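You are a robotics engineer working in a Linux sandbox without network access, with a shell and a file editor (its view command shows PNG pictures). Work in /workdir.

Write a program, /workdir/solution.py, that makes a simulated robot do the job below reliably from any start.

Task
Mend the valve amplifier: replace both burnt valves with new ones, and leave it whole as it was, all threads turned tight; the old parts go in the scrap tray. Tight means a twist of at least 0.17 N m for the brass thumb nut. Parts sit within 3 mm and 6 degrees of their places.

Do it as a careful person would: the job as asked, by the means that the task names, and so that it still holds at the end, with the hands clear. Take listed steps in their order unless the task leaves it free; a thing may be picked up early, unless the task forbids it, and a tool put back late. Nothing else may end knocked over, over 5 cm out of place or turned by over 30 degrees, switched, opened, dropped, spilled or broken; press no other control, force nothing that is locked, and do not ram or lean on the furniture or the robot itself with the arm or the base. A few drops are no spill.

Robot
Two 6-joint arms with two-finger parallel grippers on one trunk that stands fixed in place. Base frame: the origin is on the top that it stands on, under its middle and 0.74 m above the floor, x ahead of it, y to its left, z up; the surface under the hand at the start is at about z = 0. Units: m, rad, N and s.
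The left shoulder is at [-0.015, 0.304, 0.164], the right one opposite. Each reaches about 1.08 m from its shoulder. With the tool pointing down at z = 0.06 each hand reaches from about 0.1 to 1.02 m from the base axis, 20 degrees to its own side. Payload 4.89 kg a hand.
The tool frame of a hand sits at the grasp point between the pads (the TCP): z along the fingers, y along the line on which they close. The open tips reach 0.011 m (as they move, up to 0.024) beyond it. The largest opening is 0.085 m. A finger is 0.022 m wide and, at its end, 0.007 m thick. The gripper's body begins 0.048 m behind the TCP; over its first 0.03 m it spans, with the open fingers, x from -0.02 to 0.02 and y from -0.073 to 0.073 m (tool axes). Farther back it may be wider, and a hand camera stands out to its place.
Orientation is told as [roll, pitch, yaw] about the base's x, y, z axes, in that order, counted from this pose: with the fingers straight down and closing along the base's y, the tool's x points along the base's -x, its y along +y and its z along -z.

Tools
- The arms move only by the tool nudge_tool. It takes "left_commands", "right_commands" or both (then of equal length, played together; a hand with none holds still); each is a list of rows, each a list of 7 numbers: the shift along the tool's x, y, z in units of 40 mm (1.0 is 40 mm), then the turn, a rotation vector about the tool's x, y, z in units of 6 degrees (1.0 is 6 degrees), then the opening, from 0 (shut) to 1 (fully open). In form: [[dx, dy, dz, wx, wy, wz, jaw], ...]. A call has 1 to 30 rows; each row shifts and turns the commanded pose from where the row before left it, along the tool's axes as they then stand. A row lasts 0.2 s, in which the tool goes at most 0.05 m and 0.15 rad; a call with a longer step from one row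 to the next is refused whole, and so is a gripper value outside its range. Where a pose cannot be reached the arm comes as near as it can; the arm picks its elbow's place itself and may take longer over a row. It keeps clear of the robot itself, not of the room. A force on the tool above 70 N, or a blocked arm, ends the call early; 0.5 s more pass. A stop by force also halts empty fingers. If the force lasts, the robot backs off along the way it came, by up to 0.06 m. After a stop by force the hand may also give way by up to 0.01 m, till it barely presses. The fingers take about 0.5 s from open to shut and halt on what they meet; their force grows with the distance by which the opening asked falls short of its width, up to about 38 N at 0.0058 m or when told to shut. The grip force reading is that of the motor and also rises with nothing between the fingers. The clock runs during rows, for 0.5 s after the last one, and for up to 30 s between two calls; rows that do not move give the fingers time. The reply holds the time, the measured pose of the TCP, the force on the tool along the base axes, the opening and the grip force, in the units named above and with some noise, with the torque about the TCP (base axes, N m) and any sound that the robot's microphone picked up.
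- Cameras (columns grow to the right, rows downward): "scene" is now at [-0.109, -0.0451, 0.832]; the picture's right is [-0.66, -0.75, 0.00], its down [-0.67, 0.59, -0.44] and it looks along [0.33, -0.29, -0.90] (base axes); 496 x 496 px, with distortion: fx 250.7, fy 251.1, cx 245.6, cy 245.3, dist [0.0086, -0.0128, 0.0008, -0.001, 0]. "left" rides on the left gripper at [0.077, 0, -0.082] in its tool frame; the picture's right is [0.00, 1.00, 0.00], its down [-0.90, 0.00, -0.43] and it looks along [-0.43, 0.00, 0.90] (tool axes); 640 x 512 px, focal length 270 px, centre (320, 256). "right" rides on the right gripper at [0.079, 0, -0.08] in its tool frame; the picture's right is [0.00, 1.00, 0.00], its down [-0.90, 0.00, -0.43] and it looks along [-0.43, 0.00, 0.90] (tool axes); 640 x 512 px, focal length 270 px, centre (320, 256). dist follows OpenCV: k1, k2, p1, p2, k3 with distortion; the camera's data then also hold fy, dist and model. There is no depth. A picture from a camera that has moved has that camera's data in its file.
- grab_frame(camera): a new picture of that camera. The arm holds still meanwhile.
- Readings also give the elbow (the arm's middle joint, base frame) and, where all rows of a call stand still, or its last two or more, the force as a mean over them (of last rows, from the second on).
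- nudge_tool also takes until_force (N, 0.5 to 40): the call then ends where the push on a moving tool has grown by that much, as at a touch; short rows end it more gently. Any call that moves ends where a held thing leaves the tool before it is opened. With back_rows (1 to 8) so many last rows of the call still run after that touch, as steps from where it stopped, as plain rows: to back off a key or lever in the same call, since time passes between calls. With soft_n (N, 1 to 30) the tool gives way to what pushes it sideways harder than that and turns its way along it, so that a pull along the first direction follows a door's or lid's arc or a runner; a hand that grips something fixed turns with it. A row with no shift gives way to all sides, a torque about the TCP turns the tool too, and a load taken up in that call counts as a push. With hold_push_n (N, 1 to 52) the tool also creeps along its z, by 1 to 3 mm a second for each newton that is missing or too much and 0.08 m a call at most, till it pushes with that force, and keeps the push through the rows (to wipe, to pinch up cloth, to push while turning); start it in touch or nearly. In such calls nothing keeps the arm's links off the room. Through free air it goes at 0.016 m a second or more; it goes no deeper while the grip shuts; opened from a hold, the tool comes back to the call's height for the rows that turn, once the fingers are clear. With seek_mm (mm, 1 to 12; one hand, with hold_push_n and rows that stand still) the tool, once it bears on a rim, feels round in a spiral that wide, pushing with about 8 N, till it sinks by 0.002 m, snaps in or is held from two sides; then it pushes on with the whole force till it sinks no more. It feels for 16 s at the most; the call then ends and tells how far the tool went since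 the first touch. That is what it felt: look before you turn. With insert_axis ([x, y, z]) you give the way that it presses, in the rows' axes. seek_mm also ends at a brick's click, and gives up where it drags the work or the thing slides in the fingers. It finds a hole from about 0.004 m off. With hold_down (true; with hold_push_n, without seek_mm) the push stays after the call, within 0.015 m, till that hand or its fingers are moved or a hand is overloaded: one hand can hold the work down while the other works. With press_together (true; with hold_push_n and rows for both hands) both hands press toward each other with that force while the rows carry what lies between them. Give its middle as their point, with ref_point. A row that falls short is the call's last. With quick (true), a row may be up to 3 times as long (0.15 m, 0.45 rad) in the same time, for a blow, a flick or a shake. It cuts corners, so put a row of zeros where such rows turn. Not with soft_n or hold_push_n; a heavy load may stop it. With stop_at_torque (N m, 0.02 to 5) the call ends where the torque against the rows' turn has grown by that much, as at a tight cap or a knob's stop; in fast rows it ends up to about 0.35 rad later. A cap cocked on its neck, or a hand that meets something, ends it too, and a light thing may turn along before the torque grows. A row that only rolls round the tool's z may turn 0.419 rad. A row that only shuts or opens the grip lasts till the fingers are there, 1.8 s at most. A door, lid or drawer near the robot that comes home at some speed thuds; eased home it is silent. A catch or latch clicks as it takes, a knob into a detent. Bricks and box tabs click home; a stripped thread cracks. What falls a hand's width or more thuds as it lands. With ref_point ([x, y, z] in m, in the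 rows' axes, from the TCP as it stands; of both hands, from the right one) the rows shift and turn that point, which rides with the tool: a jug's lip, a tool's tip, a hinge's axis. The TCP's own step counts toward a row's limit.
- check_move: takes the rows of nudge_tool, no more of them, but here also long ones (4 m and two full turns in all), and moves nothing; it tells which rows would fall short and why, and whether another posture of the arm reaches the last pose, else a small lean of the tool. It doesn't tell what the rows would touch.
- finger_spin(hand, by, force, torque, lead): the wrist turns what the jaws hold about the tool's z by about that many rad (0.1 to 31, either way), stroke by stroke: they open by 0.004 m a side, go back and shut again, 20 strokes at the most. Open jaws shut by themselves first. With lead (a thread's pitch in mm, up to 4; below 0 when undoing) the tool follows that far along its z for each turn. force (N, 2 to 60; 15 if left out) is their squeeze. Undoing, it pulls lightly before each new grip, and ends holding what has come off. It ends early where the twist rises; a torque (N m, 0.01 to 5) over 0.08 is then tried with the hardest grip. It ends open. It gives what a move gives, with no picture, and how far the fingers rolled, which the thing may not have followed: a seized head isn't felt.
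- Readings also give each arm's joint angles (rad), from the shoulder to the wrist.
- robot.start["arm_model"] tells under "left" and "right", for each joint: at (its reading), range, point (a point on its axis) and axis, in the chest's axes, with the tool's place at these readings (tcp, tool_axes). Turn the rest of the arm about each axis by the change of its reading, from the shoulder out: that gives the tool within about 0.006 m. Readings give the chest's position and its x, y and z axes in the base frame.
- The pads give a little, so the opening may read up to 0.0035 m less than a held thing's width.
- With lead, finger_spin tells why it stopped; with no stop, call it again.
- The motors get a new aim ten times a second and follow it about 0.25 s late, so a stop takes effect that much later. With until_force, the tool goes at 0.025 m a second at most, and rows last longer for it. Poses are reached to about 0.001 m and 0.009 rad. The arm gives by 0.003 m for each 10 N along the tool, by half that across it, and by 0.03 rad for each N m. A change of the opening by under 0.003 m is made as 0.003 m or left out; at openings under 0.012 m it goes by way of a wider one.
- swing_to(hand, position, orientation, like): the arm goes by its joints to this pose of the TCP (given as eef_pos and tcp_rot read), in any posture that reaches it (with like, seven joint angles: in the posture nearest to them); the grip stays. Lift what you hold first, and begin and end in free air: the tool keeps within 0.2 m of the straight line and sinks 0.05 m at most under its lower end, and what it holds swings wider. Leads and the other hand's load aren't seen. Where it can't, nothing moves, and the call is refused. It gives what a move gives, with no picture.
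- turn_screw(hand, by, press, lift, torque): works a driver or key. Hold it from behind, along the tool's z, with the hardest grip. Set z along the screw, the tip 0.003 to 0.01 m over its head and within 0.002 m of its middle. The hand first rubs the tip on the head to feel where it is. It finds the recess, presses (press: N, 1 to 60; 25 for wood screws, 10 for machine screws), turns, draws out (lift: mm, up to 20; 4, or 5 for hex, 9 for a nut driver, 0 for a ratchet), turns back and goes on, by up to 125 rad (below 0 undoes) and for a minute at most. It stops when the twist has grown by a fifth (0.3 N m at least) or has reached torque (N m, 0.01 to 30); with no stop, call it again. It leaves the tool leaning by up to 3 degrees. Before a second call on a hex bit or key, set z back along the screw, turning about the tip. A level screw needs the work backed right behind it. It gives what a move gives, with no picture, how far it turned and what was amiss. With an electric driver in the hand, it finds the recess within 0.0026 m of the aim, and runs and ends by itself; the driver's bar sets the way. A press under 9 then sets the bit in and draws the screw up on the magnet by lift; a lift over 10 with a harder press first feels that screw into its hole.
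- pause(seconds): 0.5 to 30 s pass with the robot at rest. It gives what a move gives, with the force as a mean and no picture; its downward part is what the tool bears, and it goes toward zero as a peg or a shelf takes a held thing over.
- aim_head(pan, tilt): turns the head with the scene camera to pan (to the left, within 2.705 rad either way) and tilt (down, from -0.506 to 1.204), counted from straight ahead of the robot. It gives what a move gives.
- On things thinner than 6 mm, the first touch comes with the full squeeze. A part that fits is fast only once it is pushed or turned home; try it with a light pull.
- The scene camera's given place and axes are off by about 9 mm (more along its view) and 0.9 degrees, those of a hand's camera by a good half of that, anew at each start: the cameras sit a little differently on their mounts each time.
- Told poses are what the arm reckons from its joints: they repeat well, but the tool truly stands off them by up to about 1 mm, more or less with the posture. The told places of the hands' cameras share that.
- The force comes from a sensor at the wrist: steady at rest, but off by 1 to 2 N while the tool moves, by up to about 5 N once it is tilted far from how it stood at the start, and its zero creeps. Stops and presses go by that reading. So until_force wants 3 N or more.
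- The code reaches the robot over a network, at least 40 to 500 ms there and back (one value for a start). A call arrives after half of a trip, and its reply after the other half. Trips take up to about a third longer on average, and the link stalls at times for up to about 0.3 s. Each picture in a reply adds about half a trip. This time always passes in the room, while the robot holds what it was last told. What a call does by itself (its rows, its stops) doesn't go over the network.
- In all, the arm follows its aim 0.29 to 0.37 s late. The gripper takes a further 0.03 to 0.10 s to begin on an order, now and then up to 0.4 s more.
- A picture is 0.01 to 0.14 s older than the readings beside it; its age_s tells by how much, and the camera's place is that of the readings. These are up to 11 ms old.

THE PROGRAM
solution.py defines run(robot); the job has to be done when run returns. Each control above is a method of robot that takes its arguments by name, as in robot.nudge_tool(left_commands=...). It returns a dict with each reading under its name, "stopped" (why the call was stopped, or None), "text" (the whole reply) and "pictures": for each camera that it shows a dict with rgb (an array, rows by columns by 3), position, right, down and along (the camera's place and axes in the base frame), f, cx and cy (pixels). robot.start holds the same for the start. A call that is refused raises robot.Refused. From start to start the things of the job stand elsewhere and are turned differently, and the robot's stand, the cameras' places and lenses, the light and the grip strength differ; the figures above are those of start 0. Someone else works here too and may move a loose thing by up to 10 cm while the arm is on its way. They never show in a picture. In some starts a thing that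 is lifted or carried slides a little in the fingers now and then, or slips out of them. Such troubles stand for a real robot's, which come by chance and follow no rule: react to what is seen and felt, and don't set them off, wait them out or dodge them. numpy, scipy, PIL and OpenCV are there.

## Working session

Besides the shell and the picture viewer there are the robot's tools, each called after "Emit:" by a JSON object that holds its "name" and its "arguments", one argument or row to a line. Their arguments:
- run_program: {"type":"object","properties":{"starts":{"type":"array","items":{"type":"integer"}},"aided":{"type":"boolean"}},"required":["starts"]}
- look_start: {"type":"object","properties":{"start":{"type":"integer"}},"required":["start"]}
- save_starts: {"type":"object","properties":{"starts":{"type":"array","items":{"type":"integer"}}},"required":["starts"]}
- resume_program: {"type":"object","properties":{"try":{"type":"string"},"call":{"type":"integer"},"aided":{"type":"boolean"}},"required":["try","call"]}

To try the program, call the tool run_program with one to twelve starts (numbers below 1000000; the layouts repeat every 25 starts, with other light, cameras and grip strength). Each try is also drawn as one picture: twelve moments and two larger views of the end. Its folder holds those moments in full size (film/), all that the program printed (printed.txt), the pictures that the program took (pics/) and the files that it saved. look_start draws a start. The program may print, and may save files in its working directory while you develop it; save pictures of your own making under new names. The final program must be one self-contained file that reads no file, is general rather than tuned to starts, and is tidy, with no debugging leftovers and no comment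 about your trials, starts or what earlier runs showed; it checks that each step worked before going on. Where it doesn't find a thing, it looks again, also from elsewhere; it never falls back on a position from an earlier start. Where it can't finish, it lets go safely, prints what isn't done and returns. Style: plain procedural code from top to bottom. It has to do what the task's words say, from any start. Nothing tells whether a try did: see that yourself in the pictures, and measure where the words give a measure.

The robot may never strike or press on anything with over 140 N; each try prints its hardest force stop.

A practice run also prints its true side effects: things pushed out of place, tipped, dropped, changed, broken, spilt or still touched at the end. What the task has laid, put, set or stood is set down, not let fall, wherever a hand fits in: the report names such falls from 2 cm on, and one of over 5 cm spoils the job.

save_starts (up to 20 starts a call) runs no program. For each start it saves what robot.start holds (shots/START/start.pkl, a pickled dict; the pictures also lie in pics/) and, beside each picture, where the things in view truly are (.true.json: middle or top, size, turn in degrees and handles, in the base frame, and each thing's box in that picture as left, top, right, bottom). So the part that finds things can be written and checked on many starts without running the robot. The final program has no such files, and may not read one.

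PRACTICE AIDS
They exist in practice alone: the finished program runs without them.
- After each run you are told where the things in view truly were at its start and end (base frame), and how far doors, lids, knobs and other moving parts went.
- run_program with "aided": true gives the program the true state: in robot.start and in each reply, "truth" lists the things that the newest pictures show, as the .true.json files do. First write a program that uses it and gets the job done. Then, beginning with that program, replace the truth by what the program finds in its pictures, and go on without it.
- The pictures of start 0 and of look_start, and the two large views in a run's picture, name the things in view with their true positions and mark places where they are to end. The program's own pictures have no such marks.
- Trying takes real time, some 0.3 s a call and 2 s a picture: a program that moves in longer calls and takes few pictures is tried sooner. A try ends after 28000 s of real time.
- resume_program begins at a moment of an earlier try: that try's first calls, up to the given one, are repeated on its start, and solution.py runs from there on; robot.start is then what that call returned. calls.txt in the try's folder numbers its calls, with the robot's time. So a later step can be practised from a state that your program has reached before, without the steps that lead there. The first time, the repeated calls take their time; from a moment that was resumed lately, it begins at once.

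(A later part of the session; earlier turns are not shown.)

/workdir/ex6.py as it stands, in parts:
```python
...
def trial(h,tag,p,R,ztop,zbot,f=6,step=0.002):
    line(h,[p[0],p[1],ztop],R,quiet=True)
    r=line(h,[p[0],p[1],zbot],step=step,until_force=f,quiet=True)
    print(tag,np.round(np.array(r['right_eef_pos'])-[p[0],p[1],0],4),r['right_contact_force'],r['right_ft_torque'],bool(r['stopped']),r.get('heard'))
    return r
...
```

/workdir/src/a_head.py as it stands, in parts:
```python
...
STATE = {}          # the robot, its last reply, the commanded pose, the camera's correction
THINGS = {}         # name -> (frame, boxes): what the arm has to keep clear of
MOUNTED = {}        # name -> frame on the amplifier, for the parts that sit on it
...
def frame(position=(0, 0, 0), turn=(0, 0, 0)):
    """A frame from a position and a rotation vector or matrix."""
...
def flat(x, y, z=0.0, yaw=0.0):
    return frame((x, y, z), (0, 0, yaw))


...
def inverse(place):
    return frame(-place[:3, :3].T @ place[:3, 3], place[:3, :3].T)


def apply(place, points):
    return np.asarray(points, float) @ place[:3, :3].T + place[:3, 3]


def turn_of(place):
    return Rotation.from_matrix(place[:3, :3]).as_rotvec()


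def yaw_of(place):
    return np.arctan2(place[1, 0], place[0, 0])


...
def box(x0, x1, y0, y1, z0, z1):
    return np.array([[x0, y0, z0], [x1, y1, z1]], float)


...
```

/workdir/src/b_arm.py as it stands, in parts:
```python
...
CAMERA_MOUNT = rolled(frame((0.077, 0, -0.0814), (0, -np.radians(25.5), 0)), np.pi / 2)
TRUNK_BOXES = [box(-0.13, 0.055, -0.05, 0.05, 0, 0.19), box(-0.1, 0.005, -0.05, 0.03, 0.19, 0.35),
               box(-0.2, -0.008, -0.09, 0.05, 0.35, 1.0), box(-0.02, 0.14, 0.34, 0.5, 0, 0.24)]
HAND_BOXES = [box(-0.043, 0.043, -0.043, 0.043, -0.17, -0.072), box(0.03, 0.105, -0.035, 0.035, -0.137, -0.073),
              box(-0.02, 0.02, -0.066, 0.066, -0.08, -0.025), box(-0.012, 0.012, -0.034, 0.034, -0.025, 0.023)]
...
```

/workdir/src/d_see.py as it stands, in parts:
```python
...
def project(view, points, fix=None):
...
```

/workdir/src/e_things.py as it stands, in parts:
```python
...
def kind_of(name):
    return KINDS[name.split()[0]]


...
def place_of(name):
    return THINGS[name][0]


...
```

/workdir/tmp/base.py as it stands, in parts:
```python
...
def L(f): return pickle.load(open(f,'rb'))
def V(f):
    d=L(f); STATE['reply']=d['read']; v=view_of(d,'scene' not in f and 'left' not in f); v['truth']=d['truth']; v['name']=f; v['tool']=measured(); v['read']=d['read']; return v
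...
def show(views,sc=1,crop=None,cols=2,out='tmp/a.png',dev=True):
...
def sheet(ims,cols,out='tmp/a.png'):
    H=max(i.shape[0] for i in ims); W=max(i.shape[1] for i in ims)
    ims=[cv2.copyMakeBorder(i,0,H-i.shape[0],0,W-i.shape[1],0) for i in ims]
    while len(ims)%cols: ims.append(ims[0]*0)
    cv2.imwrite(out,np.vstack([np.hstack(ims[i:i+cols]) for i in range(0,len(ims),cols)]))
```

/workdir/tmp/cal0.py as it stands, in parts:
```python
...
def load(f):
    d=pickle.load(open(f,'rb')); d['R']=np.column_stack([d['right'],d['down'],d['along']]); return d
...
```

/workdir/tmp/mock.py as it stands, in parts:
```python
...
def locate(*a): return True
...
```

```bash
cd /workdir && cat src/h_job.py src/dev.py
```

```text
# ---------------------------------------------------------------- the steps of the job

def drag_amplifier(goal):
    """Take the amplifier by a transformer and slide it over the bench to this frame."""
    parts = ("amplifier", *MOUNTED)
    for _ in range(4):
        before = place_of("amplifier")
        way = apply(inverse(before), goal[:3, 3])
        if np.linalg.norm(way) < 0.008:
            return
        grips = [from_above(x, 0.089, 0.098, turn, lean) for x in np.array([0.065, -0.065]) * (1 if way[0] > 0 else -1)
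                 for lean in (0, 0.2, -0.2, 0.4, -0.4, -0.6) for turn in (-np.pi / 2, np.pi / 2)]
        grips = (grip for grip in grips if room_at(before @ grip, 0.08, ("amplifier",)) > 0.002
                 and room_at(goal @ grip, 0.08, parts) > 0.002)
        grip = next((grip for grip in grips if travel(backed(before @ grip, HOVER), 0.08)), None)
        if grip is None:
            raise Trouble("the hand cannot get at the amplifier to move it")
        if not locate("amplifier", look()):
            find("amplifier")
        elif apart(before, place_of("amplifier"))[0] < 0.006:
            slide(backed(place_of("amplifier") @ grip, HOVER - 0.005))
            if not slide(place_of("amplifier") @ grip, 0.005, until_force=6) and set_jaws(0) > 0.06:
                slide(goal @ grip, 0.004)
                put("amplifier", measured() @ inverse(grip))
            set_jaws(0.085)
            slide(backed(STATE["tool"], HOVER), 0.012)
            if not locate("amplifier", look()):
                find("amplifier")
            if apart(goal, place_of("amplifier"))[0] < 0.012:
                return
    raise Trouble("the amplifier did not slide to where it should")


def swept_by(tool, gap):
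    """The low balls (x, y, z, radius) of arm and hand at a frame, and of the shoulder on its way there."""
    joints = np.array([joints_for(pose) for pose in (tool, backed(tool, HOVER))])
    turning = [[heading, *joints[1, 1:]] for heading in np.arange(joints[:, 0].min(), 0.8, 0.08)]
    tools, arm, radii, link = arm_balls(np.vstack([joints, *turning]))
    hand = hand_balls(gap)
    balls = [np.c_[arm[i, link >= 1], radii[link >= 1]] for i in (0, 1)] + [np.c_[apply(tools[0], hand[:, :3]), hand[:, 3]]]
    balls = np.vstack(balls + [np.c_[centres[link == 1], radii[link == 1]] for centres in arm[2:]])
    return balls[balls[:, 2] - balls[:, 3] < 0.19]


def make_room():
    """Slide the amplifier by the least that lets the arm, whose shoulder swings out low, get at the new valves."""
    place, boxes = place_of("amplifier"), whole("amplifier")[0]
    for name in ("amplifier", *MOUNTED):
        del THINGS[name]
    needs = [[swept_by(place_of(name) @ grip["tool"], grip["gap"]) for grip in islice(usable_grips(name), 0, 12, 3)]
             if name in THINGS else [swept_by(from_above(0.26, min(place[1, 3] - 0.27, -0.55), 0.25), 0.085)] for name in SPARES]
    rim = apply(place, rectangle(-0.12, 0.12, -0.055, 0.12, 0.02, LIGHTER, 0.012)[:, :3])
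    shifts = np.array(list(product(np.arange(-0.04, 0.1, 0.008), np.arange(-0.08, 0.14, 0.008), [0])))
    wanted = np.minimum(room_distance(rim), 0.012) - 0.001
    shifts = shifts[np.all([room_distance(rim + share * shifts[:, None]) >= wanted for share in (0.5, 1)], axis=(0, 2))]
    put("amplifier", place)
    room = np.full(len(shifts), 0.02)
    for ways in filter(None, needs):
        ways = [balls[box_distance(balls[:, :3], place, boxes) - balls[:, 3] < 0.16] for balls in ways]
        room = np.minimum(room, np.max([np.min(box_distance(balls[:, :3] - shifts[:, None], place, boxes) - balls[:, 3],
                                               axis=1, initial=1) for balls in ways], axis=0))
    drag_amplifier(shifted(place, shifts[np.argmax(room - 0.15 * np.linalg.norm(shifts, axis=1))]))


def can_take(name):
    if name not in THINGS:
        return False
    start, place = joints_for(STATE["tool"]), place_of(name)
    return any(room_at(place @ grip["tool"], grip["gap"], (name,)) > 0.001
               and find_path(start, joints_for(backed(place @ grip["tool"], HOVER)), grip["gap"])
               for grip in islice(usable_grips(name), 2))


def get_ready():
    """Find everything that the job needs, make room for the arm and keep places free for the big parts."""
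    find_amplifier()
    STATE["home"] = place_of("amplifier")
    survey(1)
    find_spares(survey(-1))
    if not all(map(can_take, SPARES)):
        make_room()
        find_spares(survey(-1))
    for side in (1, -1):
        if not {"tray", *SPARES} <= set(THINGS):
            find_spares(survey(side))
    if not {"tray", *SPARES} <= set(THINGS):
        raise Trouble("the scrap tray or a new valve is not to be found")
    for name in ("cage", "bar"):
        for spot in free_spots(name)[:1]:
            THINGS["room for the " + name] = (spot, [kind_of(name)["boxes"][0] * [1, 1, 0] + [[0, 0, 0], [0, 0, 0.012]]])


def spin(**how):
    STATE["reply"] = STATE["robot"].finger_spin(hand="right", **how)
    STATE["tool"] = measured()
    return STATE["reply"]["stopped"] or ""


def undo_nut(name):
    if name in MOUNTED:
        grip = close_in(name)
        if not any("come off" in spin(by=-31.0, lead=-1.0) for _ in range(4)):
            rise(HOVER)
            raise Trouble(f"the {name} does not come off")
        STATE["gap"] = 0
        hold(name, inverse(from_above(0, 0, NUT["grip"])))
        rise(0.03, 0.006)
        check_hold()
    set_aside(name, 0.04)


def tighten_nut(name):
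    seat = SEATS[name]
    if name not in MOUNTED:
        take(name, 0.05)
        turns = [rolled(seat, turn) for turn in np.arange(12) * np.pi / 6]
        seat = min(turns, key=lambda seat: wrist_turn(tool_for(place_of("amplifier") @ seat)))
        line_up(seat, (0.04, 0.018))
        seat_on(seat, 0.012, 0.0135)
        STATE["held"], STATE["gap"] = None, 0.04
        MOUNTED[name] = SEATS[name]
        put(name, place_of("amplifier") @ SEATS[name])
    else:
        close_in(name)
    for _ in range(4):
        stopped = spin(by=31.0, lead=1.0, torque=0.25)
        if stopped:
            break
    rise(HOVER, 0.012)


def refit(name, clear, first):
    """Put the bar or the cage back over the studs."""
    take(name, 0.05, fits_at(SEATS[name]))
    line_up(SEATS[name], (clear, first + 0.006))
    seat_on(SEATS[name], first, 0.002)
    mount(name, SEATS[name])


def burnt_valves():
    """The two valves in the amplifier that have white tops."""
    names = [f"valve {i}" for i in range(len(SOCKETS))]
    for view in views_of(apply(place_of("amplifier"), (0, 0, 0.14)), 0.12):
        tops = [apply(place_of(name), circle(0, 0, 0.079, 0.006, LIGHTER, 16)[:, :3]) for name in names]
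        if locate("amplifier", view) and in_sight(view, np.array(tops), []).all():
            light = [np.percentile(sample(view["rgb"], project(view, top))[:, 2], 25) for top in tops]
            order = np.argsort(light)
            if light[order[1]] > 1.6 * light[order[0]]:
                return [names[i] for i in sorted(order[1:])]
    raise Trouble("the burnt valves cannot be told from the good one")


def scrap_places():
    """Frames in the tray for a valve, lying or nearly so, best first: to one side, and away from the other one."""
    crosswise = abs(STATE["held"]["grip"][2, 2]) < 0.95
    places = []
    for x, y, yaw in product(np.linspace(-0.024, 0.024, 5), np.linspace(-0.04, 0.04, 7), np.arange(24) * np.pi / 12):
        spot = flat(x, y, 0.004, yaw)
        spare = np.min([0.051, 0.071] - np.abs(apply(spot, corners(box(-0.041, 0.041, -0.012, 0.012, 0, 0)))[:, :2]))
        axis = apply(spot, np.linspace((-0.03, 0, 0), (0.03, 0, 0), 5))
        away = np.linalg.norm(axis[:, None] - STATE["scrap"], axis=2).min()
        for tilt in (0,) if crosswise else (0.35, 0.55, 0.75):
            pose = place_of("tray") @ spot @ frame((-0.027, 0, 0), (0, -tilt, 0)) @ frame((0.027, 0, 0)) @ VALVE["rest"]
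            if spare > 0.002:
                places.append((min(spare, 0.006) + min(away, 0.04) - 0.015 * tilt, pose, axis))
    return [item[1:] for item in sorted(places, key=lambda item: -item[0])]


def scrap(name):
    """Pull a burnt valve and lay it in the tray."""
    take(name, 0.125)
    if STATE["held"]["grip"][0, 0] > 0 and abs(STATE["held"]["grip"][2, 2]) > 0.8:
        hold(name, rolled(STATE["held"]["grip"], np.pi))
    find("tray")
    places = ((pose, axis) for pose, axis in scrap_places() if room_at(tool_for(pose), 0.045) > 0.003)
    pose, axis = next(((pose, axis) for pose, axis in islice(places, 12) if carry(shifted(pose, 0.05 * UP))), (None, None))
    if pose is None:
        raise Trouble("the hand cannot get at the tray")
    lower(pose, 0.004)
    release(pose)
    del THINGS[name]
    STATE["scrap"] = axis


def pin_roll(view, place):
    """How far a valve's square of pins is turned about its axis."""
    return 0.0


def hand_over(name):
    """Give the valve, held crosswise, to the left hand, which takes it by its base."""
    across = rolled(MEETING, np.pi / 2)
    slide_left(backed(across, 0.08), 0.05)
    places = [rolled(across @ IN_LEFT_HAND, turn) for turn in (-2.2, -2.5, -1.9)]
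    place = next(filter(carry, places), None)
    if place is None:
        raise Trouble("the hands cannot meet")
    measure_held(look())
    slide(tool_for(place))
    check_hold()
    slide_left(across, 0.05)
    play_left([across] * 2, 0)
    if abs(STATE["reply"]["left_finger_gap"] - 0.031) > 0.004:
        slide_left(backed(across, 0.08), 0.05)
        raise Trouble("the left hand did not close on the valve")
    release(measured("left") @ IN_LEFT_HAND)
    slide(backed(STATE["tool"], 0.05))
    STATE["left holds"] = name


def take_back(name):
    """Have the left hand show the valve's pins and turn it upright, and take it by its top."""
    slide_left(rolled(MEETING, 2.9), 0)
    put(name, measured("left") @ IN_LEFT_HAND)
    if not travel(rolled(place_of(name), np.pi) @ frame((-0.077, 0, -0.018))):
        raise Trouble("the pins cannot be looked at")
    roll = pin_roll(look(), place_of(name))
    slide_left(MEETING, 0)
    put(name, rolled(measured("left") @ IN_LEFT_HAND, roll + np.pi))
    grip = from_above(0, 0, VALVE["grip"])
    if not travel(backed(place_of(name) @ grip, 0.045), 0.045):
        raise Trouble("the hands cannot meet")
    measure(name, look(), place_of(name))
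    slide(backed(place_of(name) @ grip, 0.04))
    if slide(place_of(name) @ grip, 0.005, until_force=6) or abs(set_jaws(0) - VALVE["width"]) > 0.004:
        set_jaws(0.045)
        rise(HOVER)
        raise Trouble("the jaws did not close on the valve's top")
    hold(name, inverse(measured()) @ place_of(name))
    STATE["left holds"] = None
    play_left([MEETING] * 2, 0.05)
    slide_left(backed(MEETING, 0.08), 0.05)
    check_hold()


def plug_in(name, socket):
    """Put a new valve into an empty socket and push it home."""
    if STATE["left holds"] is None and (holding() is None or abs(STATE["held"]["grip"][2, 2]) < 0.95):
        take(name, 0.06)
        if not STATE["handy"]:
            set_aside(name, 0.06)
            take(name, 0.06, lambda grip: grip["handy"])
        hand_over(name)
    if STATE["left holds"]:
        take_back(name)
    seat = min((rolled(SEATS[socket], turn) for turn in (0, np.pi)),
               key=lambda seat: wrist_turn(tool_for(place_of("amplifier") @ seat)))
    line_up(seat, (0.09, 0.02))
    seat_on(seat, 0.014, 0.012)
    slide(tool_for(shifted(place_of("amplifier") @ seat, -0.008 * UP)), 0.001)
    slide(shifted(measured(), 0.0005 * UP))
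    mount(name, SEATS[socket])


def fold_left_arm():
    """Stand the left arm upright over its own foot, where it is out of the way."""
    joints = STATE["reply"]["left_joint angles"]
    swing_left([0.6, 0.0, 0.45, 0.45, np.pi / 2, joints[6]], 0.085)


def bring_left_arm():
    mirror = np.diag([1, -1, 1, 1])
    swing_left(joints_for(mirror @ backed(rolled(MEETING, np.pi / 2), 0.08) @ mirror), 0.05)


def recover():
    """After a mishap: note a lost thing as lying under the hand, and get the hand into free air."""
    name = holding()
    if name and reading("finger_gap") < kind_of(name)["width"] - 0.006:
        STATE["held"] = None
        x, y, _ = measured()[:3, 3]
        put(name, flat(x, y) @ kind_of(name)["rest"])
        set_jaws(0.04)
    STATE["tool"] = measured()
    if STATE["tool"][2, 3] < 0.25:
        rise(0.05, 0.012)


def attempt(step, *what):
    for left in (2, 1, 0):
        try:
            return step(*what)
        except (Trouble, STATE["robot"].Refused) as trouble:
            print(f"{step.__name__}: {trouble}")
            if not left:
                raise Trouble(trouble)
            recover()


def begin(robot):
    STATE.update({"robot": robot, "reply": robot.start, "gap": 0.085, "held": None, "left holds": None, "fix": np.eye(4),
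                  "clutter": np.ones(GRID.shape[:2], np.float32), "scrap": np.zeros((1, 3))})
    STATE.update({"tool": measured(), "first view": view_of(robot.start["pictures"]["right"], True)})
    THINGS["trunk"] = (np.eye(4), TRUNK_BOXES)
    put_leaflet(0.435)
    fold_left_arm()


def mend():
    attempt(get_ready)
    for nut in ("nut 0", "nut 1"):
        attempt(undo_nut, nut)
    attempt(set_aside, "cage", 0.13)
    attempt(set_aside, "bar", 0.05)
    burnt = attempt(burnt_valves)
    for valve in burnt:
        attempt(scrap, valve)
    bring_left_arm()
    for spare, socket in zip(SPARES, burnt):
        attempt(plug_in, spare, socket)
    fold_left_arm()
    attempt(refit, "bar", 0.06, 0.029)
    attempt(refit, "cage", 0.13, 0.012)
    for nut in ("nut 0", "nut 1"):
        attempt(tighten_nut, nut)
    if apart(STATE["home"], place_of("amplifier"))[0] > 0.025:
        attempt(drag_amplifier, STATE["home"])
    rise(0.05)


def run(robot):
    begin(robot)
    mend()
import pickle
def dev_save(name, reply, cam):
    d = dict(reply['pictures'][cam]); d['truth'] = reply.get('truth')
    d['read'] = {k: v for k, v in STATE['reply'].items() if k not in ('pictures', 'text', 'truth')}
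    pickle.dump(d, open(name + '.pkl', 'wb'))
def snap(name, cam='right'):
    r = STATE['robot'].grab_frame(camera=cam); dev_save(name, r, cam); return r
def tr(r, *names):
    return [(t['name'], t.get('centre', t.get('top')), t.get('yaw'), t.get('tilt')) for t in (r.get('truth') or []) if any(n in t['name'] for n in names)]
def brief():
    r = STATE['reply']; h = 'right'
    ex = {k: v for k, v in r.items() if not k.startswith(('left', 'right', 'chest', 'head', 'stop')) and k not in ('text', 'pictures', 'truth', 'clock', 'arm_model')}
    return f"t={r['clock']:.1f} p={r[h+'_eef_pos']} rpy={r[h+'_tcp_rot']} F={r[h+'_contact_force']} gap={r[h+'_finger_gap']} {(r['stopped'] or '')[:100]} {ex or ''}"
```

```bash
cd /workdir && cat tmp/base.py tmp/mock.py tmp/t12.py; ls runs; ls tmp | head -80
```

```text
import pickle,glob,os,sys,time
for f in ('a_head','b_arm','c_move','d_see','e_things','f_find','g_hand','h_job'):
    if os.path.exists(f'/workdir/src/{f}.py'): exec(open(f'/workdir/src/{f}.py').read())
np.set_printoptions(precision=4,suppress=True,linewidth=200)
STATE['fix']=np.eye(4); STATE['held']=None
def L(f): return pickle.load(open(f,'rb'))
def V(f):
    d=L(f); STATE['reply']=d['read']; v=view_of(d,'scene' not in f and 'left' not in f); v['truth']=d['truth']; v['name']=f; v['tool']=measured(); v['read']=d['read']; return v
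def TR(s):
    T=[]
    for f in glob.glob(f'/workdir/sv/{s}/*.pkl'):
        for t in L(f)['truth']:
            if 'centre' in t and not any(t['name']==o['name'] and np.linalg.norm(np.subtract(t['centre'],o['centre']))<.015 for o in T): T.append(t)
    return T
def amp_true(T):
    c=[t for t in T if t['name']=='valve cage'][0]; return flat(*c['centre'][:2],0,np.radians(c['yaw']))
def show(views,sc=1,crop=None,cols=2,out='tmp/a.png',dev=True):
    ims=[]; k=0; found,miss,trust=STATE['dev']
    for v in views:
        im=cv2.resize(np.uint8(v['rgb'][:,:,::-1]*(0.6+0.4*v['open'][...,None])),None,fx=sc,fy=sc,interpolation=cv2.INTER_CUBIC); k=0
        for w,pts,px,n,st in found:
            if w is v:
                for p,nn,m,t in zip(px,n,miss[k:],trust[k:]):
                    q=(p+nn*m+.5)*sc-.5; cv2.circle(im,tuple(int(round(a*16)) for a in q),16,(0,255,0) if abs(m)<1.3 and t>.1 else (0,0,255),-1,16,4)
            k+=len(pts)
        if crop: im=im[int(crop[1]*sc):int(crop[3]*sc),int(crop[0]*sc):int(crop[2]*sc)]
        ims.append(im)
    if out is None: return ims
    sheet(ims,cols,out)
def sheet(ims,cols,out='tmp/a.png'):
    H=max(i.shape[0] for i in ims); W=max(i.shape[1] for i in ims)
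    ims=[cv2.copyMakeBorder(i,0,H-i.shape[0],0,W-i.shape[1],0) for i in ims]
    while len(ims)%cols: ims.append(ims[0]*0)
    cv2.imwrite(out,np.vstack([np.hstack(ims[i:i+cols]) for i in range(0,len(ims),cols)]))
import warnings; warnings.simplefilter('ignore')
exec(open('/workdir/tmp/base.py').read())
M=np.diag([1.,-1,1,1])
class Bot:
    class Refused(Exception): pass
    def __init__(s,st):
        s.start=st; s.r=dict(st); STATE['reply']=st; s.T={h:measured(h) for h in('left','right')}; s.t=0; s.worst=(9,'')
    def nudge_tool(s,right_commands=None,left_commands=None,**o):
        h='right' if right_commands else 'left'; rows=right_commands or left_commands
        for r in rows:
            assert np.linalg.norm(r[:3])*.04<.0501 and np.linalg.norm(r[3:6])*np.radians(6)<.1501,r
            s.T[h]=s.T[h]@frame(np.array(r[:3])*.04,np.array(r[3:6])*np.radians(6))
        T=s.T[h]; q=joints_for(T if h=='right' else M@T@M); s.t+=.2*len(rows)+.7
        s.r=dict(s.r); s.r[h+'_eef_pos']=T[:3,3].copy(); s.r[h+'_tcp_rot']=Rotation.from_matrix((T@inverse(DOWN))[:3,:3]).as_euler('xyz')
        if q is None: print('   unreachable',h,T[:3,3])
        else: s.r[h+'_joint angles']=np.insert(q,2,0)
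        g=rows[-1][6]*.085
        if g==0:
            if h=='left': g=.031
            elif holding(): g=kind_of(holding())['width']
            else:
                n=min((n for n in THINGS if n.split()[0] in KINDS and 'width' in kind_of(n)),key=lambda n:box_distance(apply(T,(0,0,.018)),*THINGS[n]) if n!='amplifier' else box_distance(apply(T,(0,0,.012)),*THINGS[n])+.003); g=kind_of(n)['width']
        s.r[h+'_finger_gap']=g; s.r['stopped']=None; return s.r
    def finger_spin(s,by,**o):
        s.r=dict(s.r); s.r['stopped']='come off'; s.r['right_finger_gap']=.025 if by<0 else .04; return s.r
def look(): STATE['looks']+=1
def locate(*a): return True
def measure(*a): return True
def measure_held(*a): pass
def find(n): pass
def burnt_valves(): return ['valve 0','valve 2']
def get_ready():
    s=STATE['s']; T=TR(s); amp,STATE['fix']=L(f'/workdir/tmp/cal_{s}.pkl'); MOUNTED.update(SEATS); put('amplifier',amp); STATE['home']=amp
    k=0
    for t in T:
        p=flat(*t['centre'][:2],0,np.radians(t.get('yaw',0)))
        if t['name']=='scrap tray': put('tray',p)
        if t['name']=='valve holder': put('holder',p)
        if t['name']=='amplifier leaflet': put_leaflet(0.4365 if t['centre'][0]<.56 else .4865)
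        if t['name']=='valve' and t['centre'][2]<.03: put(SPARES[k],L('/workdir/tmp/lying.pkl')[s][k]@VALVE['rest']); k+=1
    r=STATE['reply']; vs=[V(f) for f in sorted(glob.glob(f'/workdir/sv/{s}/high*.pkl')+glob.glob(f'/workdir/sv/{s}/sur*.pkl'))]; STATE['reply']=r
    map_bench(vs)
    travel(from_above(amp[0,3]+.05,amp[1,3],.44,0))
    ok=[can_take(n) for n in SPARES]; print('  can take',ok)
    if not all(ok):
        make_room(); print('  dragged',place_of('amplifier')[:2,3]-amp[:2,3],[can_take(n) for n in SPARES])
    for name in ("cage", "bar"):
        for spot in free_spots(name)[:1]:
            THINGS["room for the " + name] = (spot, [kind_of(name)["boxes"][0] * [1, 1, 0] + [[0, 0, 0], [0, 0, 0.012]]])
def attempt(step,*w):
    t=time.time(); r=step(*w)
    if time.time()-t>6: print('  slow',step.__name__,w,round(time.time()-t))
    if step is burnt_valves: STATE['shot']=plan()
    return r
_ci=close_in
def close_in(name,*a):
    g=_ci(name,*a)
    if name in SPARES: print('  grip',name,'handy' if g['handy'] else 'AWKWARD',round(g['gap'],3),'room',round(room_at(place_of(name)@g['tool'],g['gap'],(name,)),4))
    return g
def plan():
    im=np.dstack([np.uint8(np.where(STATE['clutter']<=0,90,np.where(STATE['unsure']<=0,190,255)))]*3)
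    for n,(p,b) in THINGS.items():
        d=np.minimum(box_distance(GRID+.01*UP,p,b),box_distance(GRID+.002*UP,p,b))<=0.001
        im[d]={'amplifier':(60,60,160),'tray':(0,180,0),'cage':(0,0,0),'bar':(0,120,255),'nut':(0,220,220),'spare':(255,0,0),'holder':(100,170,220)}.get(n.split()[0],(160,120,160))
    im[np.linalg.norm(GRID[...,:2]-FOOT,axis=2)<.07]=(200,160,90)
    y=int((STATE['home'][1,3]+1.2)/.004); im=im[max(y-110,0):y+110,20:160]
    im=cv2.resize(np.ascontiguousarray(im.transpose(1,0,2)[::-1,::-1]),None,fx=1.7,fy=1.7,interpolation=0); cv2.putText(im,str(STATE['s']),(5,20),0,.7,(0,0,255),2); return im
if __name__=='__main__':
  for s in map(int,sys.argv[1:]):
    STATE.clear(); THINGS.clear(); MOUNTED.clear(); STATE.update(s=s,looks=0); t=time.time()
    b=Bot(L(f'/workdir/shots/{s}/start.pkl')); print(s)
    try: run(b); print('  ok',round(b.t),'sim s',STATE['looks'],'looks',round(time.time()-t),'cpu')
    except Trouble as e: print('  FAIL',e)
    cv2.imwrite(f'/workdir/tmp/plan_{s}.png',STATE.get('shot',plan()))
__name__='x'
exec(open('/workdir/tmp/mock.py').read())
def why(tool,gap,skip=(),load=None):
    q=joints_for(tool)
    if q is None: return 'IK'
    tools,arm,radii,link=arm_balls(q); hand=hand_balls(gap) if load is None else np.vstack([hand_balls(gap),load]); held=apply(tools[0],hand[:,:3]); out={}
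    for n,(p,b) in THINGS.items():
        d=box_distance(arm[0],p,b)-radii; d[link==0]=9; out[f'{n}/link{link[d.argmin()]}']=d.min()
        if n not in skip: d=box_distance(held,p,b)-hand[:,3]; out[f'{n}/hand{d.argmin()}']=d.min()
    cl=lambda p: np.hypot(bench_distance('clutter',p),np.maximum(p[...,2]-CLUTTER_HEIGHT,0))
    d=cl(held)-hand[:,3]; out[f'clutter/hand{d.argmin()}']=d.min(); d=(cl(arm[0])-radii)[link>0]; out['clutter/arm']=d.min()
    d=(arm[0,:,2]-radii-.01)[link>1]; out['bench/arm']=d.min(); out['bench/hand']=(held[:10,2]-hand[:10,3]).min()
    for nm,mine,r,o in (('hand',held,hand[:,3],(link<3)|(link==4)),('wrist',arm[0,link>4],radii[link>4],link<3)):
        d=np.linalg.norm(mine[:,None]-arm[0,o],axis=2)-radii[o]-r[:,None]; i,j=np.unravel_index(d.argmin(),d.shape); out[f'{nm}{i}/link{link[o][j]}']=d.min()
    return [(k,round(float(v),3)) for k,v in sorted(out.items(),key=lambda a:a[1])[:2]]
def go(s):
    STATE.clear(); THINGS.clear(); MOUNTED.clear(); STATE.update(s=s,looks=0)
    try: run(Bot(L(f'/workdir/shots/{s}/start.pkl')))
    except Trouble as e: print(s,'FAIL',e)
003_start6
004_start17
005_start17
006_start17
007_start17
008_start17
009_start17
010_start0
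010_start1
010_start2
011_start1
012_start0
012_start1
013_start1
013_start2
013_start3
013_start4
013_start5
013_start6
014_start10
014_start11
014_start12
014_start13
014_start14
014_start15
014_start7
014_start8
014_start9
015_start16
015_start17
015_start18
015_start19
015_start20
015_start21
015_start22
015_start23
015_start24
016_start0
a.png
b.png
base.py
cal0.py
cal17.npy
cal_0.pkl
cal_1.pkl
cal_10.pkl
cal_11.pkl
cal_12.pkl
cal_13.pkl
cal_14.pkl
cal_15.pkl
cal_16.pkl
cal_17.pkl
cal_18.pkl
cal_19.pkl
cal_2.pkl
cal_20.pkl
cal_21.pkl
cal_22.pkl
cal_23.pkl
cal_24.pkl
cal_3.pkl
cal_4.pkl
cal_5.pkl
cal_6.pkl
cal_7.pkl
cal_8.pkl
cal_9.pkl
chk.py
lay.py
lying.pkl
m_left0.png
m_left1.png
m_left2.png
m_right0.png
m_right1.png
m_right2.png
m_scene0.png
m_scene1.png
m_scene2.png
mock.py
mont.py
o1
o2
plan_0.png
plan_1.png
plan_10.png
plan_11.png
plan_12.png
plan_13.png
plan_14.png
plan_15.png
plan_16.png
plan_17.png
plan_18.png
plan_19.png
plan_2.png
plan_20.png
plan_21.png
plan_22.png
plan_23.png
plan_24.png
plan_3.png
plan_4.png
plan_5.png
plan_6.png
plan_7.png
plan_8.png
plan_9.png
t.py
t1.py
t10.py
t11.py
t12.py
t13.py
t2.py
t3.py
t4.py
```

```bash
cd /workdir && python3 - <<'E'
import re
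def sub(f,a,b,n=1):
    s=open(f).read(); assert a in s,(f,a); open(f,'w').write(s.replace(a,b) if n==0 else s.replace(a,b,n))
sub('src/b_arm.py','''TRUNK_BOXES = [box(-0.13, 0.055, -0.05, 0.05, 0, 0.19), box(-0.1, 0.005, -0.05, 0.03, 0.19, 0.35),
               box(-0.2, -0.008, -0.09, 0.05, 0.35, 1.0), box(-0.02, 0.14, 0.34, 0.5, 0, 0.24)]
''','''TRUNK = (np.eye(4), [box(-0.13, 0.055, -0.05, 0.05, 0, 0.19), box(-0.02, 0.14, 0.34, 0.5, 0, 0.24)])
NECK = (frame((0, 0, 0.164), (0, -0.246, 0)), [box(-0.022, 0.022, -0.022, 0.022, 0, 0.7), box(-0.08, 0.1, -0.09, 0.09, 0.58, 0.8)])
''')
sub('src/h_job.py','''    THINGS["trunk"] = (np.eye(4), TRUNK_BOXES)
''','''    THINGS.update(trunk=TRUNK, neck=NECK)
''')
E
cat > src/dev.py <<'E'


# ---------------------------------------------------------------- DEV ONLY
import pickle, time, sys, traceback
np.set_printoptions(precision=4, suppress=True, linewidth=250)
_LOG = open('log.txt', 'w'); _N = [0, 0]
def log(*a):
    print(*a, file=_LOG, flush=True)
def brief(r, h='right'):
    ex = {k: v for k, v in r.items() if not k.startswith(('left', 'right', 'chest', 'head', 'stop')) and k not in ('text', 'pictures', 'truth', 'clock', 'arm_model') and v}
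    return f"t={r['clock']:.1f} {h[0]} p={r[h+'_eef_pos']} rpy={r[h+'_tcp_rot']} F={r[h+'_contact_force']} gap={r[h+'_finger_gap']} {(r['stopped'] or '')[:200]} {ex or ''}"
def _stack():
    f = sys._getframe(2); names = []
    while f and f.f_code.co_name not in ('run', '_run', 'mend'):
        if not f.f_code.co_name.startswith(('<', '_', 'attempt', 'play')): names.append(f.f_code.co_name)
        f = f.f_back
    return '/'.join(names[::-1])
def _state():
    return {'THINGS': dict(THINGS), 'MOUNTED': dict(MOUNTED), 'STATE': {k: v for k, v in STATE.items() if k not in ('robot', 'reply', 'dev', 'first view', 'bench views', 'clutter', 'unsure')}}
class Spy:
    def __init__(s, robot):
        s.r = robot; s.start = robot.start; s.Refused = robot.Refused
    def __getattr__(s, name):
        def call(**k):
            _N[0] += 1; where = _stack()
            try: r = getattr(s.r, name)(**k)
            except s.Refused as e:
                log(_N[0], where, name, 'REFUSED', e); raise
            if name == 'grab_frame':
                _N[1] += 1; cam = k['camera']
                d = dict(r['pictures'][cam]); d['truth'] = r.get('truth'); d.update(_state()); d['where'] = where
                d['read'] = {a: v for a, v in STATE['reply'].items() if a not in ('pictures', 'text', 'truth')}
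                pickle.dump(d, open(f'v{_N[1]:03d}_{cam}.pkl', 'wb')); log(_N[0], where, f'PICTURE v{_N[1]:03d}'); STATE['truth'] = r.get('truth')
            else:
                rows = k.get('right_commands') or k.get('left_commands') or []
                log(_N[0], where, name[:6], len(rows), {a: v for a, v in k.items() if 'commands' not in a} or '', brief(r, 'left' if 'left_commands' in k else 'right'))
                if r.get('heard'): print(f"{_N[0]} {where} heard {r['heard']}"[:150])
            pickle.dump({**_state(), 'maps': {k: STATE.get(k) for k in ('clutter', 'unsure')} if name == 'grab_frame' else None}, open(f's{_N[0]:03d}.pkl', 'wb')) if name == 'grab_frame' else None
            return r
        return call
_fit = fit
def fit(views, outline, boxes, place, *a, **k):
    now, share = _fit(views, outline, boxes, place, *a, **k); d = inverse(place) @ now
    log('     fit', _stack(), f'share {share:.2f} n {len(STATE["dev"][1]) if "dev" in STATE else 0} moved mm', (d[:3, 3] * 1e3).round(1), 'deg', np.degrees(turn_of(d)).round(1), 'at', now[:3, 3], round(np.degrees(yaw_of(now)), 1))
    return now, share
_matches = matches
def matches(name, *a, **k):
    m = _matches(name, *a, **k); log('     matches', name, [(round(float(s), 2), p[:2, 3].round(3).tolist()) for s, p in m]); return m
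_attempt = attempt
def attempt(step, *what):
    log('==', step.__name__, what, 'cpu', round(time.process_time())); pickle.dump({**_state(), 'maps': {k: STATE.get(k) for k in ('clutter', 'unsure')}}, open(f'a{_N[0]:03d}.pkl', 'wb'))
    return _attempt(step, *what)
_recover = recover
def recover():
    log('== RECOVER', traceback.format_exc().splitlines()[-1]); _recover()
_run = run
def run(robot):
    try: _run(Spy(robot))
    except Exception:
        log(traceback.format_exc()); print(traceback.format_exc()[-600:])
    log('END cpu', round(time.process_time()))
E
cat > build.sh <<'E'
#!/bin/bash
cd /workdir
cat src/a_head.py src/b_arm.py src/c_move.py src/d_see.py src/e_things.py src/f_find.py src/g_hand.py src/h_job.py "$@" > solution.py
python3 -m py_compile solution.py && wc -l solution.py
E
chmod +x build.sh; ./build.sh src/dev.py; ls runs/009_start17 | head -30; cat runs/009_start17/calls.txt | head -8
```

```text
1593 solution.py
bar_c.pkl
bar_c.png
calls.txt
film
film.png
pics
printed.txt
solution.py
v_a.pkl
v_a.png
v_b.pkl
v_b.png
v_c.pkl
v_c.png
v_d.pkl
v_d.png
1 3.0 s nudge_tool
2 5.8 s nudge_tool
3 5.9 s grab_frame
4 8.0 s nudge_tool
5 8.1 s grab_frame
6 10.1 s nudge_tool
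7 10.2 s grab_frame
8 12.3 s nudge_tool
```

```bash
cd /workdir && ls runs/00[4-9]_start17/*.pkl runs/003_start6/*.pkl | tr '\n' ' '; python3 - <<'E'
import pickle
d=pickle.load(open('/workdir/runs/009_start17/v_a.pkl','rb')); print(d.keys()); 
for t in d['truth']: print(t)
E
```

```text
runs/003_start6/amp_a.pkl runs/003_start6/amp_b.pkl runs/003_start6/amp_c.pkl runs/003_start6/leaf_a.pkl runs/003_start6/leaf_b.pkl runs/003_start6/leaf_c.pkl runs/003_start6/leaf_d.pkl runs/003_start6/leaf_e.pkl runs/003_start6/valve_a.pkl runs/003_start6/valve_b.pkl runs/004_start17/nut0.pkl runs/004_start17/nut1.pkl runs/004_start17/nut2.pkl runs/004_start17/nut3.pkl runs/004_start17/top0.pkl runs/004_start17/top1.pkl runs/004_start17/top2.pkl runs/004_start17/top3.pkl runs/004_start17/top4.pkl runs/004_start17/top5.pkl runs/004_start17/top6.pkl runs/004_start17/v0.pkl runs/005_start17/nut0.pkl runs/005_start17/nut1.pkl runs/005_start17/nut2.pkl runs/005_start17/nut3.pkl runs/005_start17/nut4.pkl runs/005_start17/top0.pkl runs/005_start17/top1.pkl runs/005_start17/top2.pkl runs/005_start17/top3.pkl runs/005_start17/top4.pkl runs/005_start17/top5.pkl runs/005_start17/top6.pkl runs/006_start17/nut0.pkl runs/007_start17/bar0.pkl runs/007_start17/bar1.pkl runs/007_start17/bar2.pkl runs/007_start17/bar3.pkl runs/007_start17/cage0.pkl runs/007_start17/cage1.pkl runs/007_start17/cage2.pkl runs/007_start17/cage3.pkl runs/007_start17/cage4.pkl runs/007_start17/cagedown.pkl runs/007_start17/held0.pkl runs/007_start17/held1.pkl runs/007_start17/nonuts.pkl runs/007_start17/nutdown.pkl runs/007_start17/nutdown2.pkl runs/008_start17/bar_a.pkl runs/008_start17/bar_b.pkl runs/008_start17/bar_c.pkl runs/008_start17/bardown.pkl runs/008_start17/sock0.pkl runs/008_start17/sock1.pkl runs/008_start17/sock2.pkl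 runs/008_start17/t_a.pkl runs/008_start17/t_b.pkl runs/008_start17/v_a.pkl runs/008_start17/v_b.pkl runs/008_start17/v_c.pkl runs/008_start17/v_d.pkl runs/008_start17/valves0.pkl runs/008_start17/valves1.pkl runs/008_start17/valves2.pkl runs/009_start17/bar_c.pkl runs/009_start17/v_a.pkl runs/009_start17/v_b.pkl runs/009_start17/v_c.pkl runs/009_start17/v_d.pkl dict_keys(['position', 'right', 'down', 'along', 'f', 'cx', 'cy', 'age_s', 'rgb', 'truth', 'read'])
{'name': 'valve amplifier', 'centre': [0.301, -0.172, 0.086], 'size': [0.24, 0.184, 0.171], 'yaw': -105.0, 'tilt': 0, 'foot_top_z': [0.0, 0.171]}
{'name': 'valve retainer bar', 'centre': [0.301, 0.066, 0.038], 'size': [0.176, 0.02, 0.012], 'yaw': -73.0, 'tilt': 0, 'foot_top_z': [0.032, 0.044]}
{'name': 'valve cage', 'centre': [0.17, 0.031, 0.062], 'size': [0.19, 0.054, 0.124], 'yaw': -90.0, 'tilt': 0, 'foot_top_z': [0.0, 0.124]}
{'name': 'valve', 'centre': [0.437, -0.38, 0.015], 'size': [0.032, 0.032, 0.082], 'yaw': 165.0, 'tilt': 93, 'foot_top_z': [-0.006, 0.037]}
{'name': 'valve', 'centre': [0.274, -0.165, 0.099], 'size': [0.032, 0.032, 0.082], 'yaw': -105.0, 'tilt': 0, 'foot_top_z': [0.058, 0.14]}
{'name': 'valve', 'centre': [0.195, -0.384, 0.015], 'size': [0.032, 0.032, 0.082], 'yaw': -93.0, 'tilt': 93, 'foot_top_z': [-0.009, 0.039]}
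{'name': 'brass thumb nut', 'centre': [0.151, -0.119, 0.007], 'size': [0.025, 0.025, 0.013], 'yaw': -166.0, 'tilt': 0, 'foot_top_z': [0.0, 0.013]}
{'name': 'brass thumb nut', 'centre': [0.15, -0.17, 0.007], 'size': [0.025, 0.025, 0.013], 'yaw': -90.0, 'tilt': 0, 'foot_top_z': [0.0, 0.013]}
{'name': 'burnt valve', 'centre': [0.285, -0.123, 0.099], 'size': [0.032, 0.032, 0.082], 'yaw': -105.0, 'tilt': 0, 'foot_top_z': [0.058, 0.14]}
{'name': 'burnt valve', 'centre': [0.263, -0.206, 0.116], 'size': [0.032, 0.032, 0.082], 'yaw': -85.0, 'tilt': 1, 'foot_top_z': [0.075, 0.157]}
{'name': 'scrap tray', 'top': [0.31, 0.068, 0.004], 'size': [0.104, 0.144], 'yaw': -103.0}
{'name': 'valve holder', 'centre': [0.35, -0.432, 0.011], 'size': [0.06, 0.14, 0.022], 'yaw': -90.0, 'tilt': 0, 'foot_top_z': [0.0, 0.022]}
{'name': 'scrap tray', 'centre': [0.31, 0.068, 0.016], 'size': [0.11, 0.15, 0.032], 'yaw': -103.0, 'tilt': 0, 'foot_top_z': [0.0, 0.032]}
{'name': 'amplifier leaflet', 'centre': [0.585, -0.175, 0.233], 'size': [0.42, 0.193, 0.265], 'yaw': -90.0, 'tilt': 0, 'foot_top_z': [0.1, 0.365]}
{'name': 'white mini plug', 'centre': [0.321, -0.545, 0.006], 'size': [0.012, 0.012, 0.048], 'yaw': 90.0, 'tilt': 90, 'foot_top_z': [0.0, 0.012]}
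{'name': 'white mini plug', 'centre': [0.321, -0.585, 0.006], 'size': [0.012, 0.012, 0.048], 'yaw': 90.0, 'tilt': 90, 'foot_top_z': [0.0, 0.012]}
```

```bash
cd /workdir && python3 - <<'E'
exec(open('tmp/base.py').read())
fs=['007_start17/'+n for n in 'cage0 cage1 cage2 cagedown held0 bar0 bar1 nutdown nutdown2'.split()]+['008_start17/'+n for n in 'bar_a bar_b bardown valves0 sock0 v_a v_b'.split()]
ims=[]
for f in fs:
    d=L(f'runs/{f}.pkl'); im=cv2.resize(d['rgb'][:,:,::-1],None,fx=.7,fy=.7,interpolation=cv2.INTER_AREA).copy(); cv2.putText(im,f.split('/')[1]+' z%.3f'%d['read']['right_eef_pos'][2],(5,20),0,.6,(255,255,255),2); ims.append(im)
sheet(ims,4)
E
```

```text
(no output)
```

View /workdir/tmp/a.png

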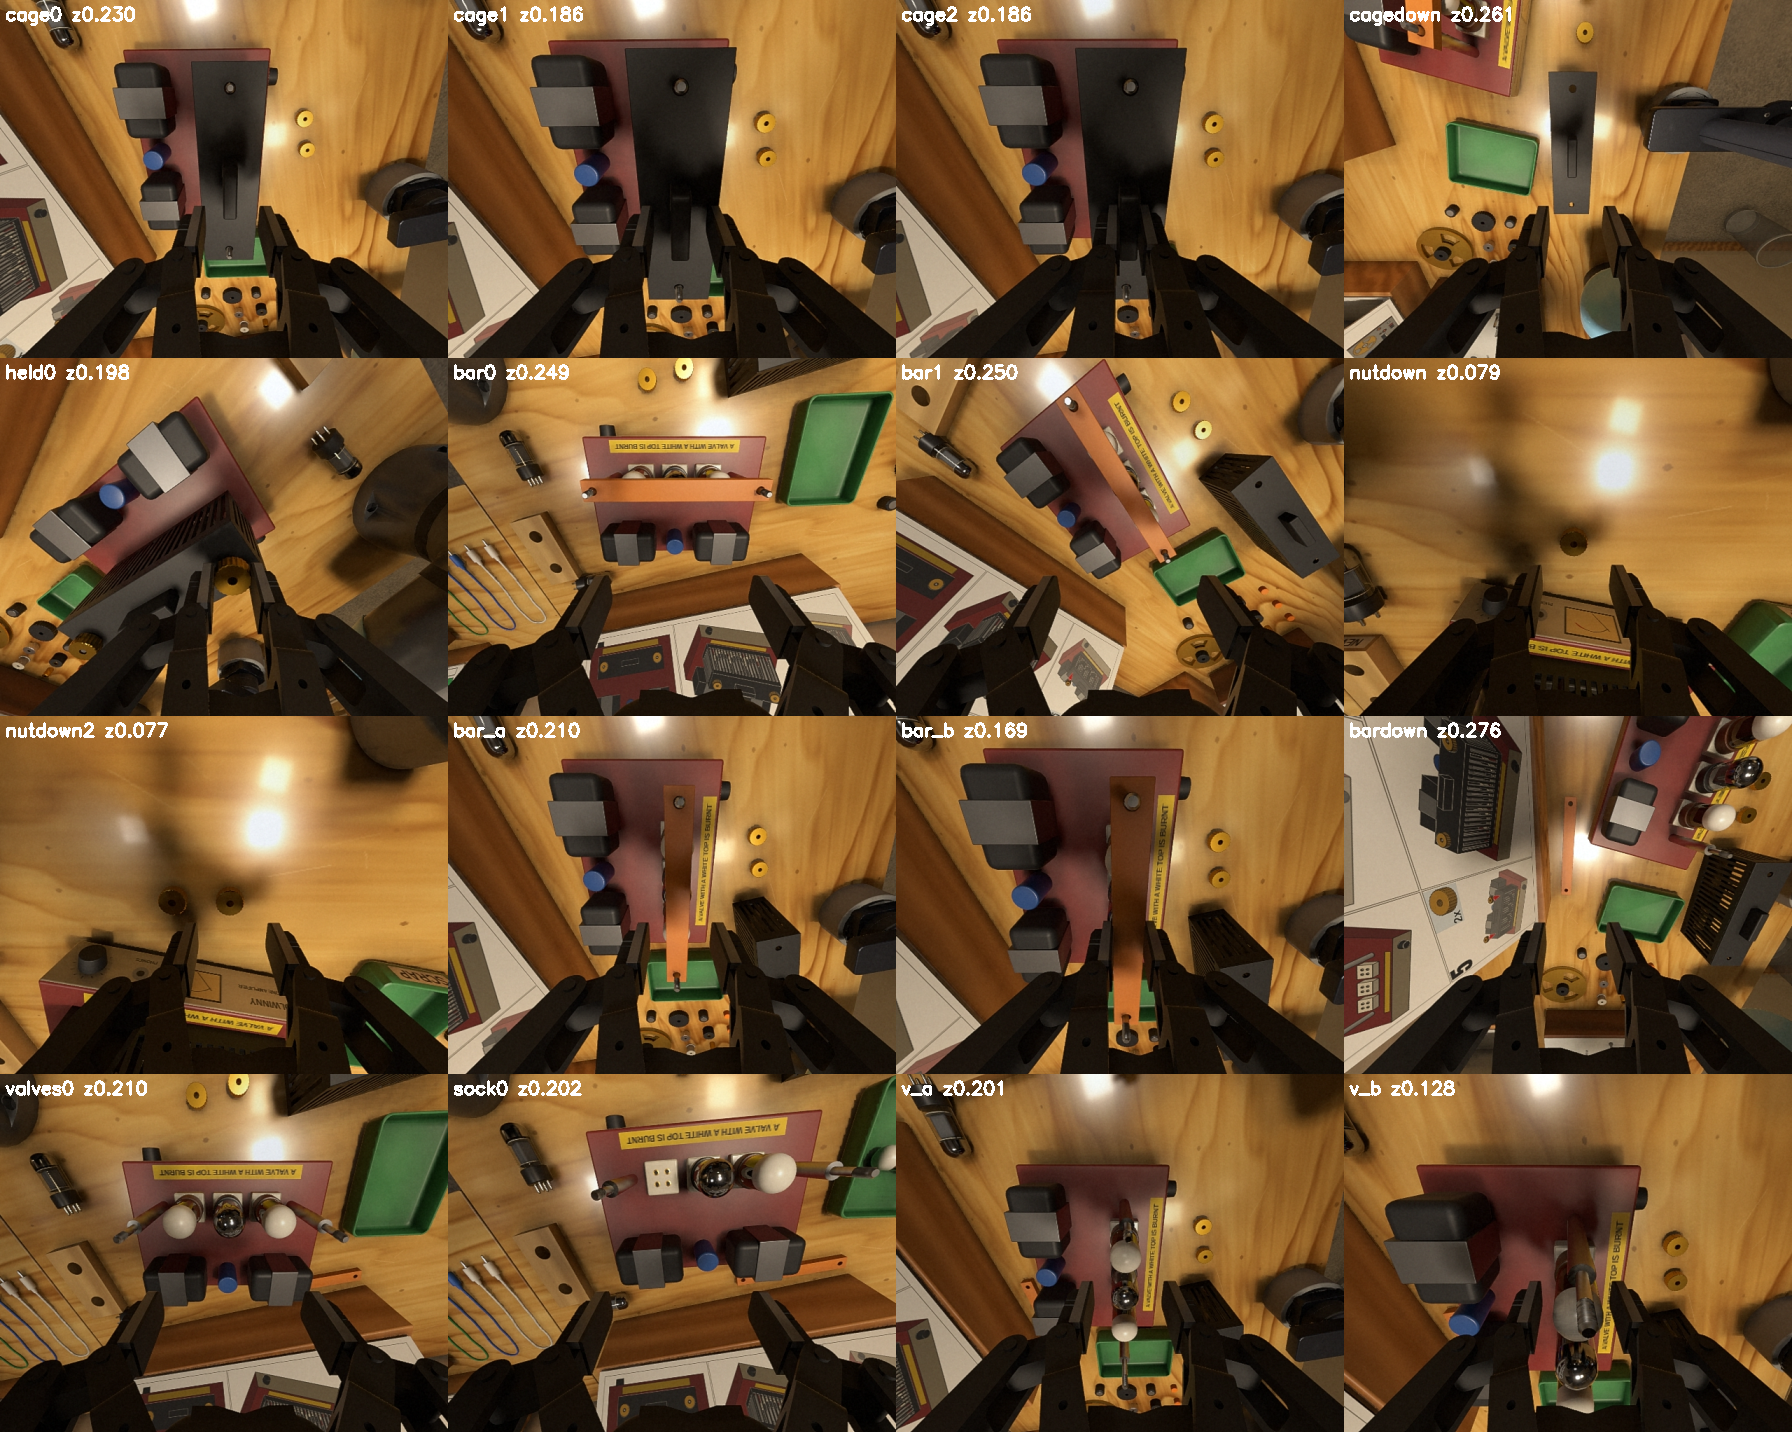

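```bash
cd /workdir && cat > tmp/t14.py <<'E'
exec(open('tmp/base.py').read())
amp,STATE['fix']=L('tmp/cal_17.pkl')
def tp(v,name,k=0):
    t=[t for t in v['truth'] if t['name']==name and 'centre' in t][k]; return flat(*t['centre'][:2],t['foot_top_z'][0],np.radians(t['yaw']))
ims=[]
def test(f,name,tn,k=0,off=(.004,-.003,.04),mounted=(),size=130):
    v=V(f'runs/{f}.pkl'); THINGS.clear(); MOUNTED.clear(); MOUNTED.update({n:SEATS[n] for n in mounted}); put('amplifier',amp)
    p=tp(v,tn,k) if tn else amp
    if tn: p[2,3]=0
    put(name,p@flat(off[0],off[1],0,off[2]))
    if name!='amplifier': print('   ',[(round(s,2),(q[:2,3]-p[:2,3]).round(4)) for s,q in matches(name,v,place_of(name),.02)])
    ok=locate(name,v); d=inverse(p)@place_of(name); _,m,t=STATE['dev']
    print(f,name,ok,(d[:3,3]*1e3).round(1),round(np.degrees(yaw_of(d)),2),'share',round(np.mean((abs(m)<1.3)&(t>.1)),2),len(m))
    c=project(v,apply(p,np.mean(kind_of(name)['boxes'][0],0))); x=int(np.clip(c[0],size,640-size)); y=int(np.clip(c[1],size,512-size))
    ims.append(show([v],220/size,(x-size,y-size,x+size,y+size),out=None)[0])
if __name__=='__main__':
  test('007_start17/nutdown','nut 0','brass thumb nut',size=40)
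  test('007_start17/nutdown2','nut 0','brass thumb nut',size=40)
  test('007_start17/nutdown2','nut 0','brass thumb nut',1,size=40)
  test('008_start17/v_b','nut 0','brass thumb nut',1,size=40)
  test('007_start17/bar0','nut 0','brass thumb nut',1,size=40)
  test('007_start17/cagedown','cage','valve cage',size=130)
  test('008_start17/bardown','bar','valve retainer bar',size=100)
  vs=('valve 0','valve 1','valve 2')
  for f,m in (('007_start17/cage0',vs+('bar','cage')),('008_start17/bar_a',vs+('bar',)),('008_start17/v_a',vs),('008_start17/sock0',vs[1:]),('008_start17/v_b',vs)):
    test(f,'amplifier',None,off=(.003,-.002,.02),mounted=m,size=220)
  sheet(ims,4)
E
python3 tmp/t14.py
```

```text
    []Traceback (most recent call last):
  File "/workdir/tmp/t14.py", line 17, in <module>
    test('007_start17/nutdown','nut 0','brass thumb nut',size=40)
    ~~~~^^^^^^^^^^^^^^^^^^^^^^^^^^^^^^^^^^^^^^^^^^^^^^^^^^^^^^^^^
  File "/workdir/tmp/t14.py", line 12, in test
    ok=locate(name,v); d=inverse(p)@place_of(name); _,m,t=STATE['dev']
                                                          ~~~~~^^^^^^^
KeyError: 'dev'
```

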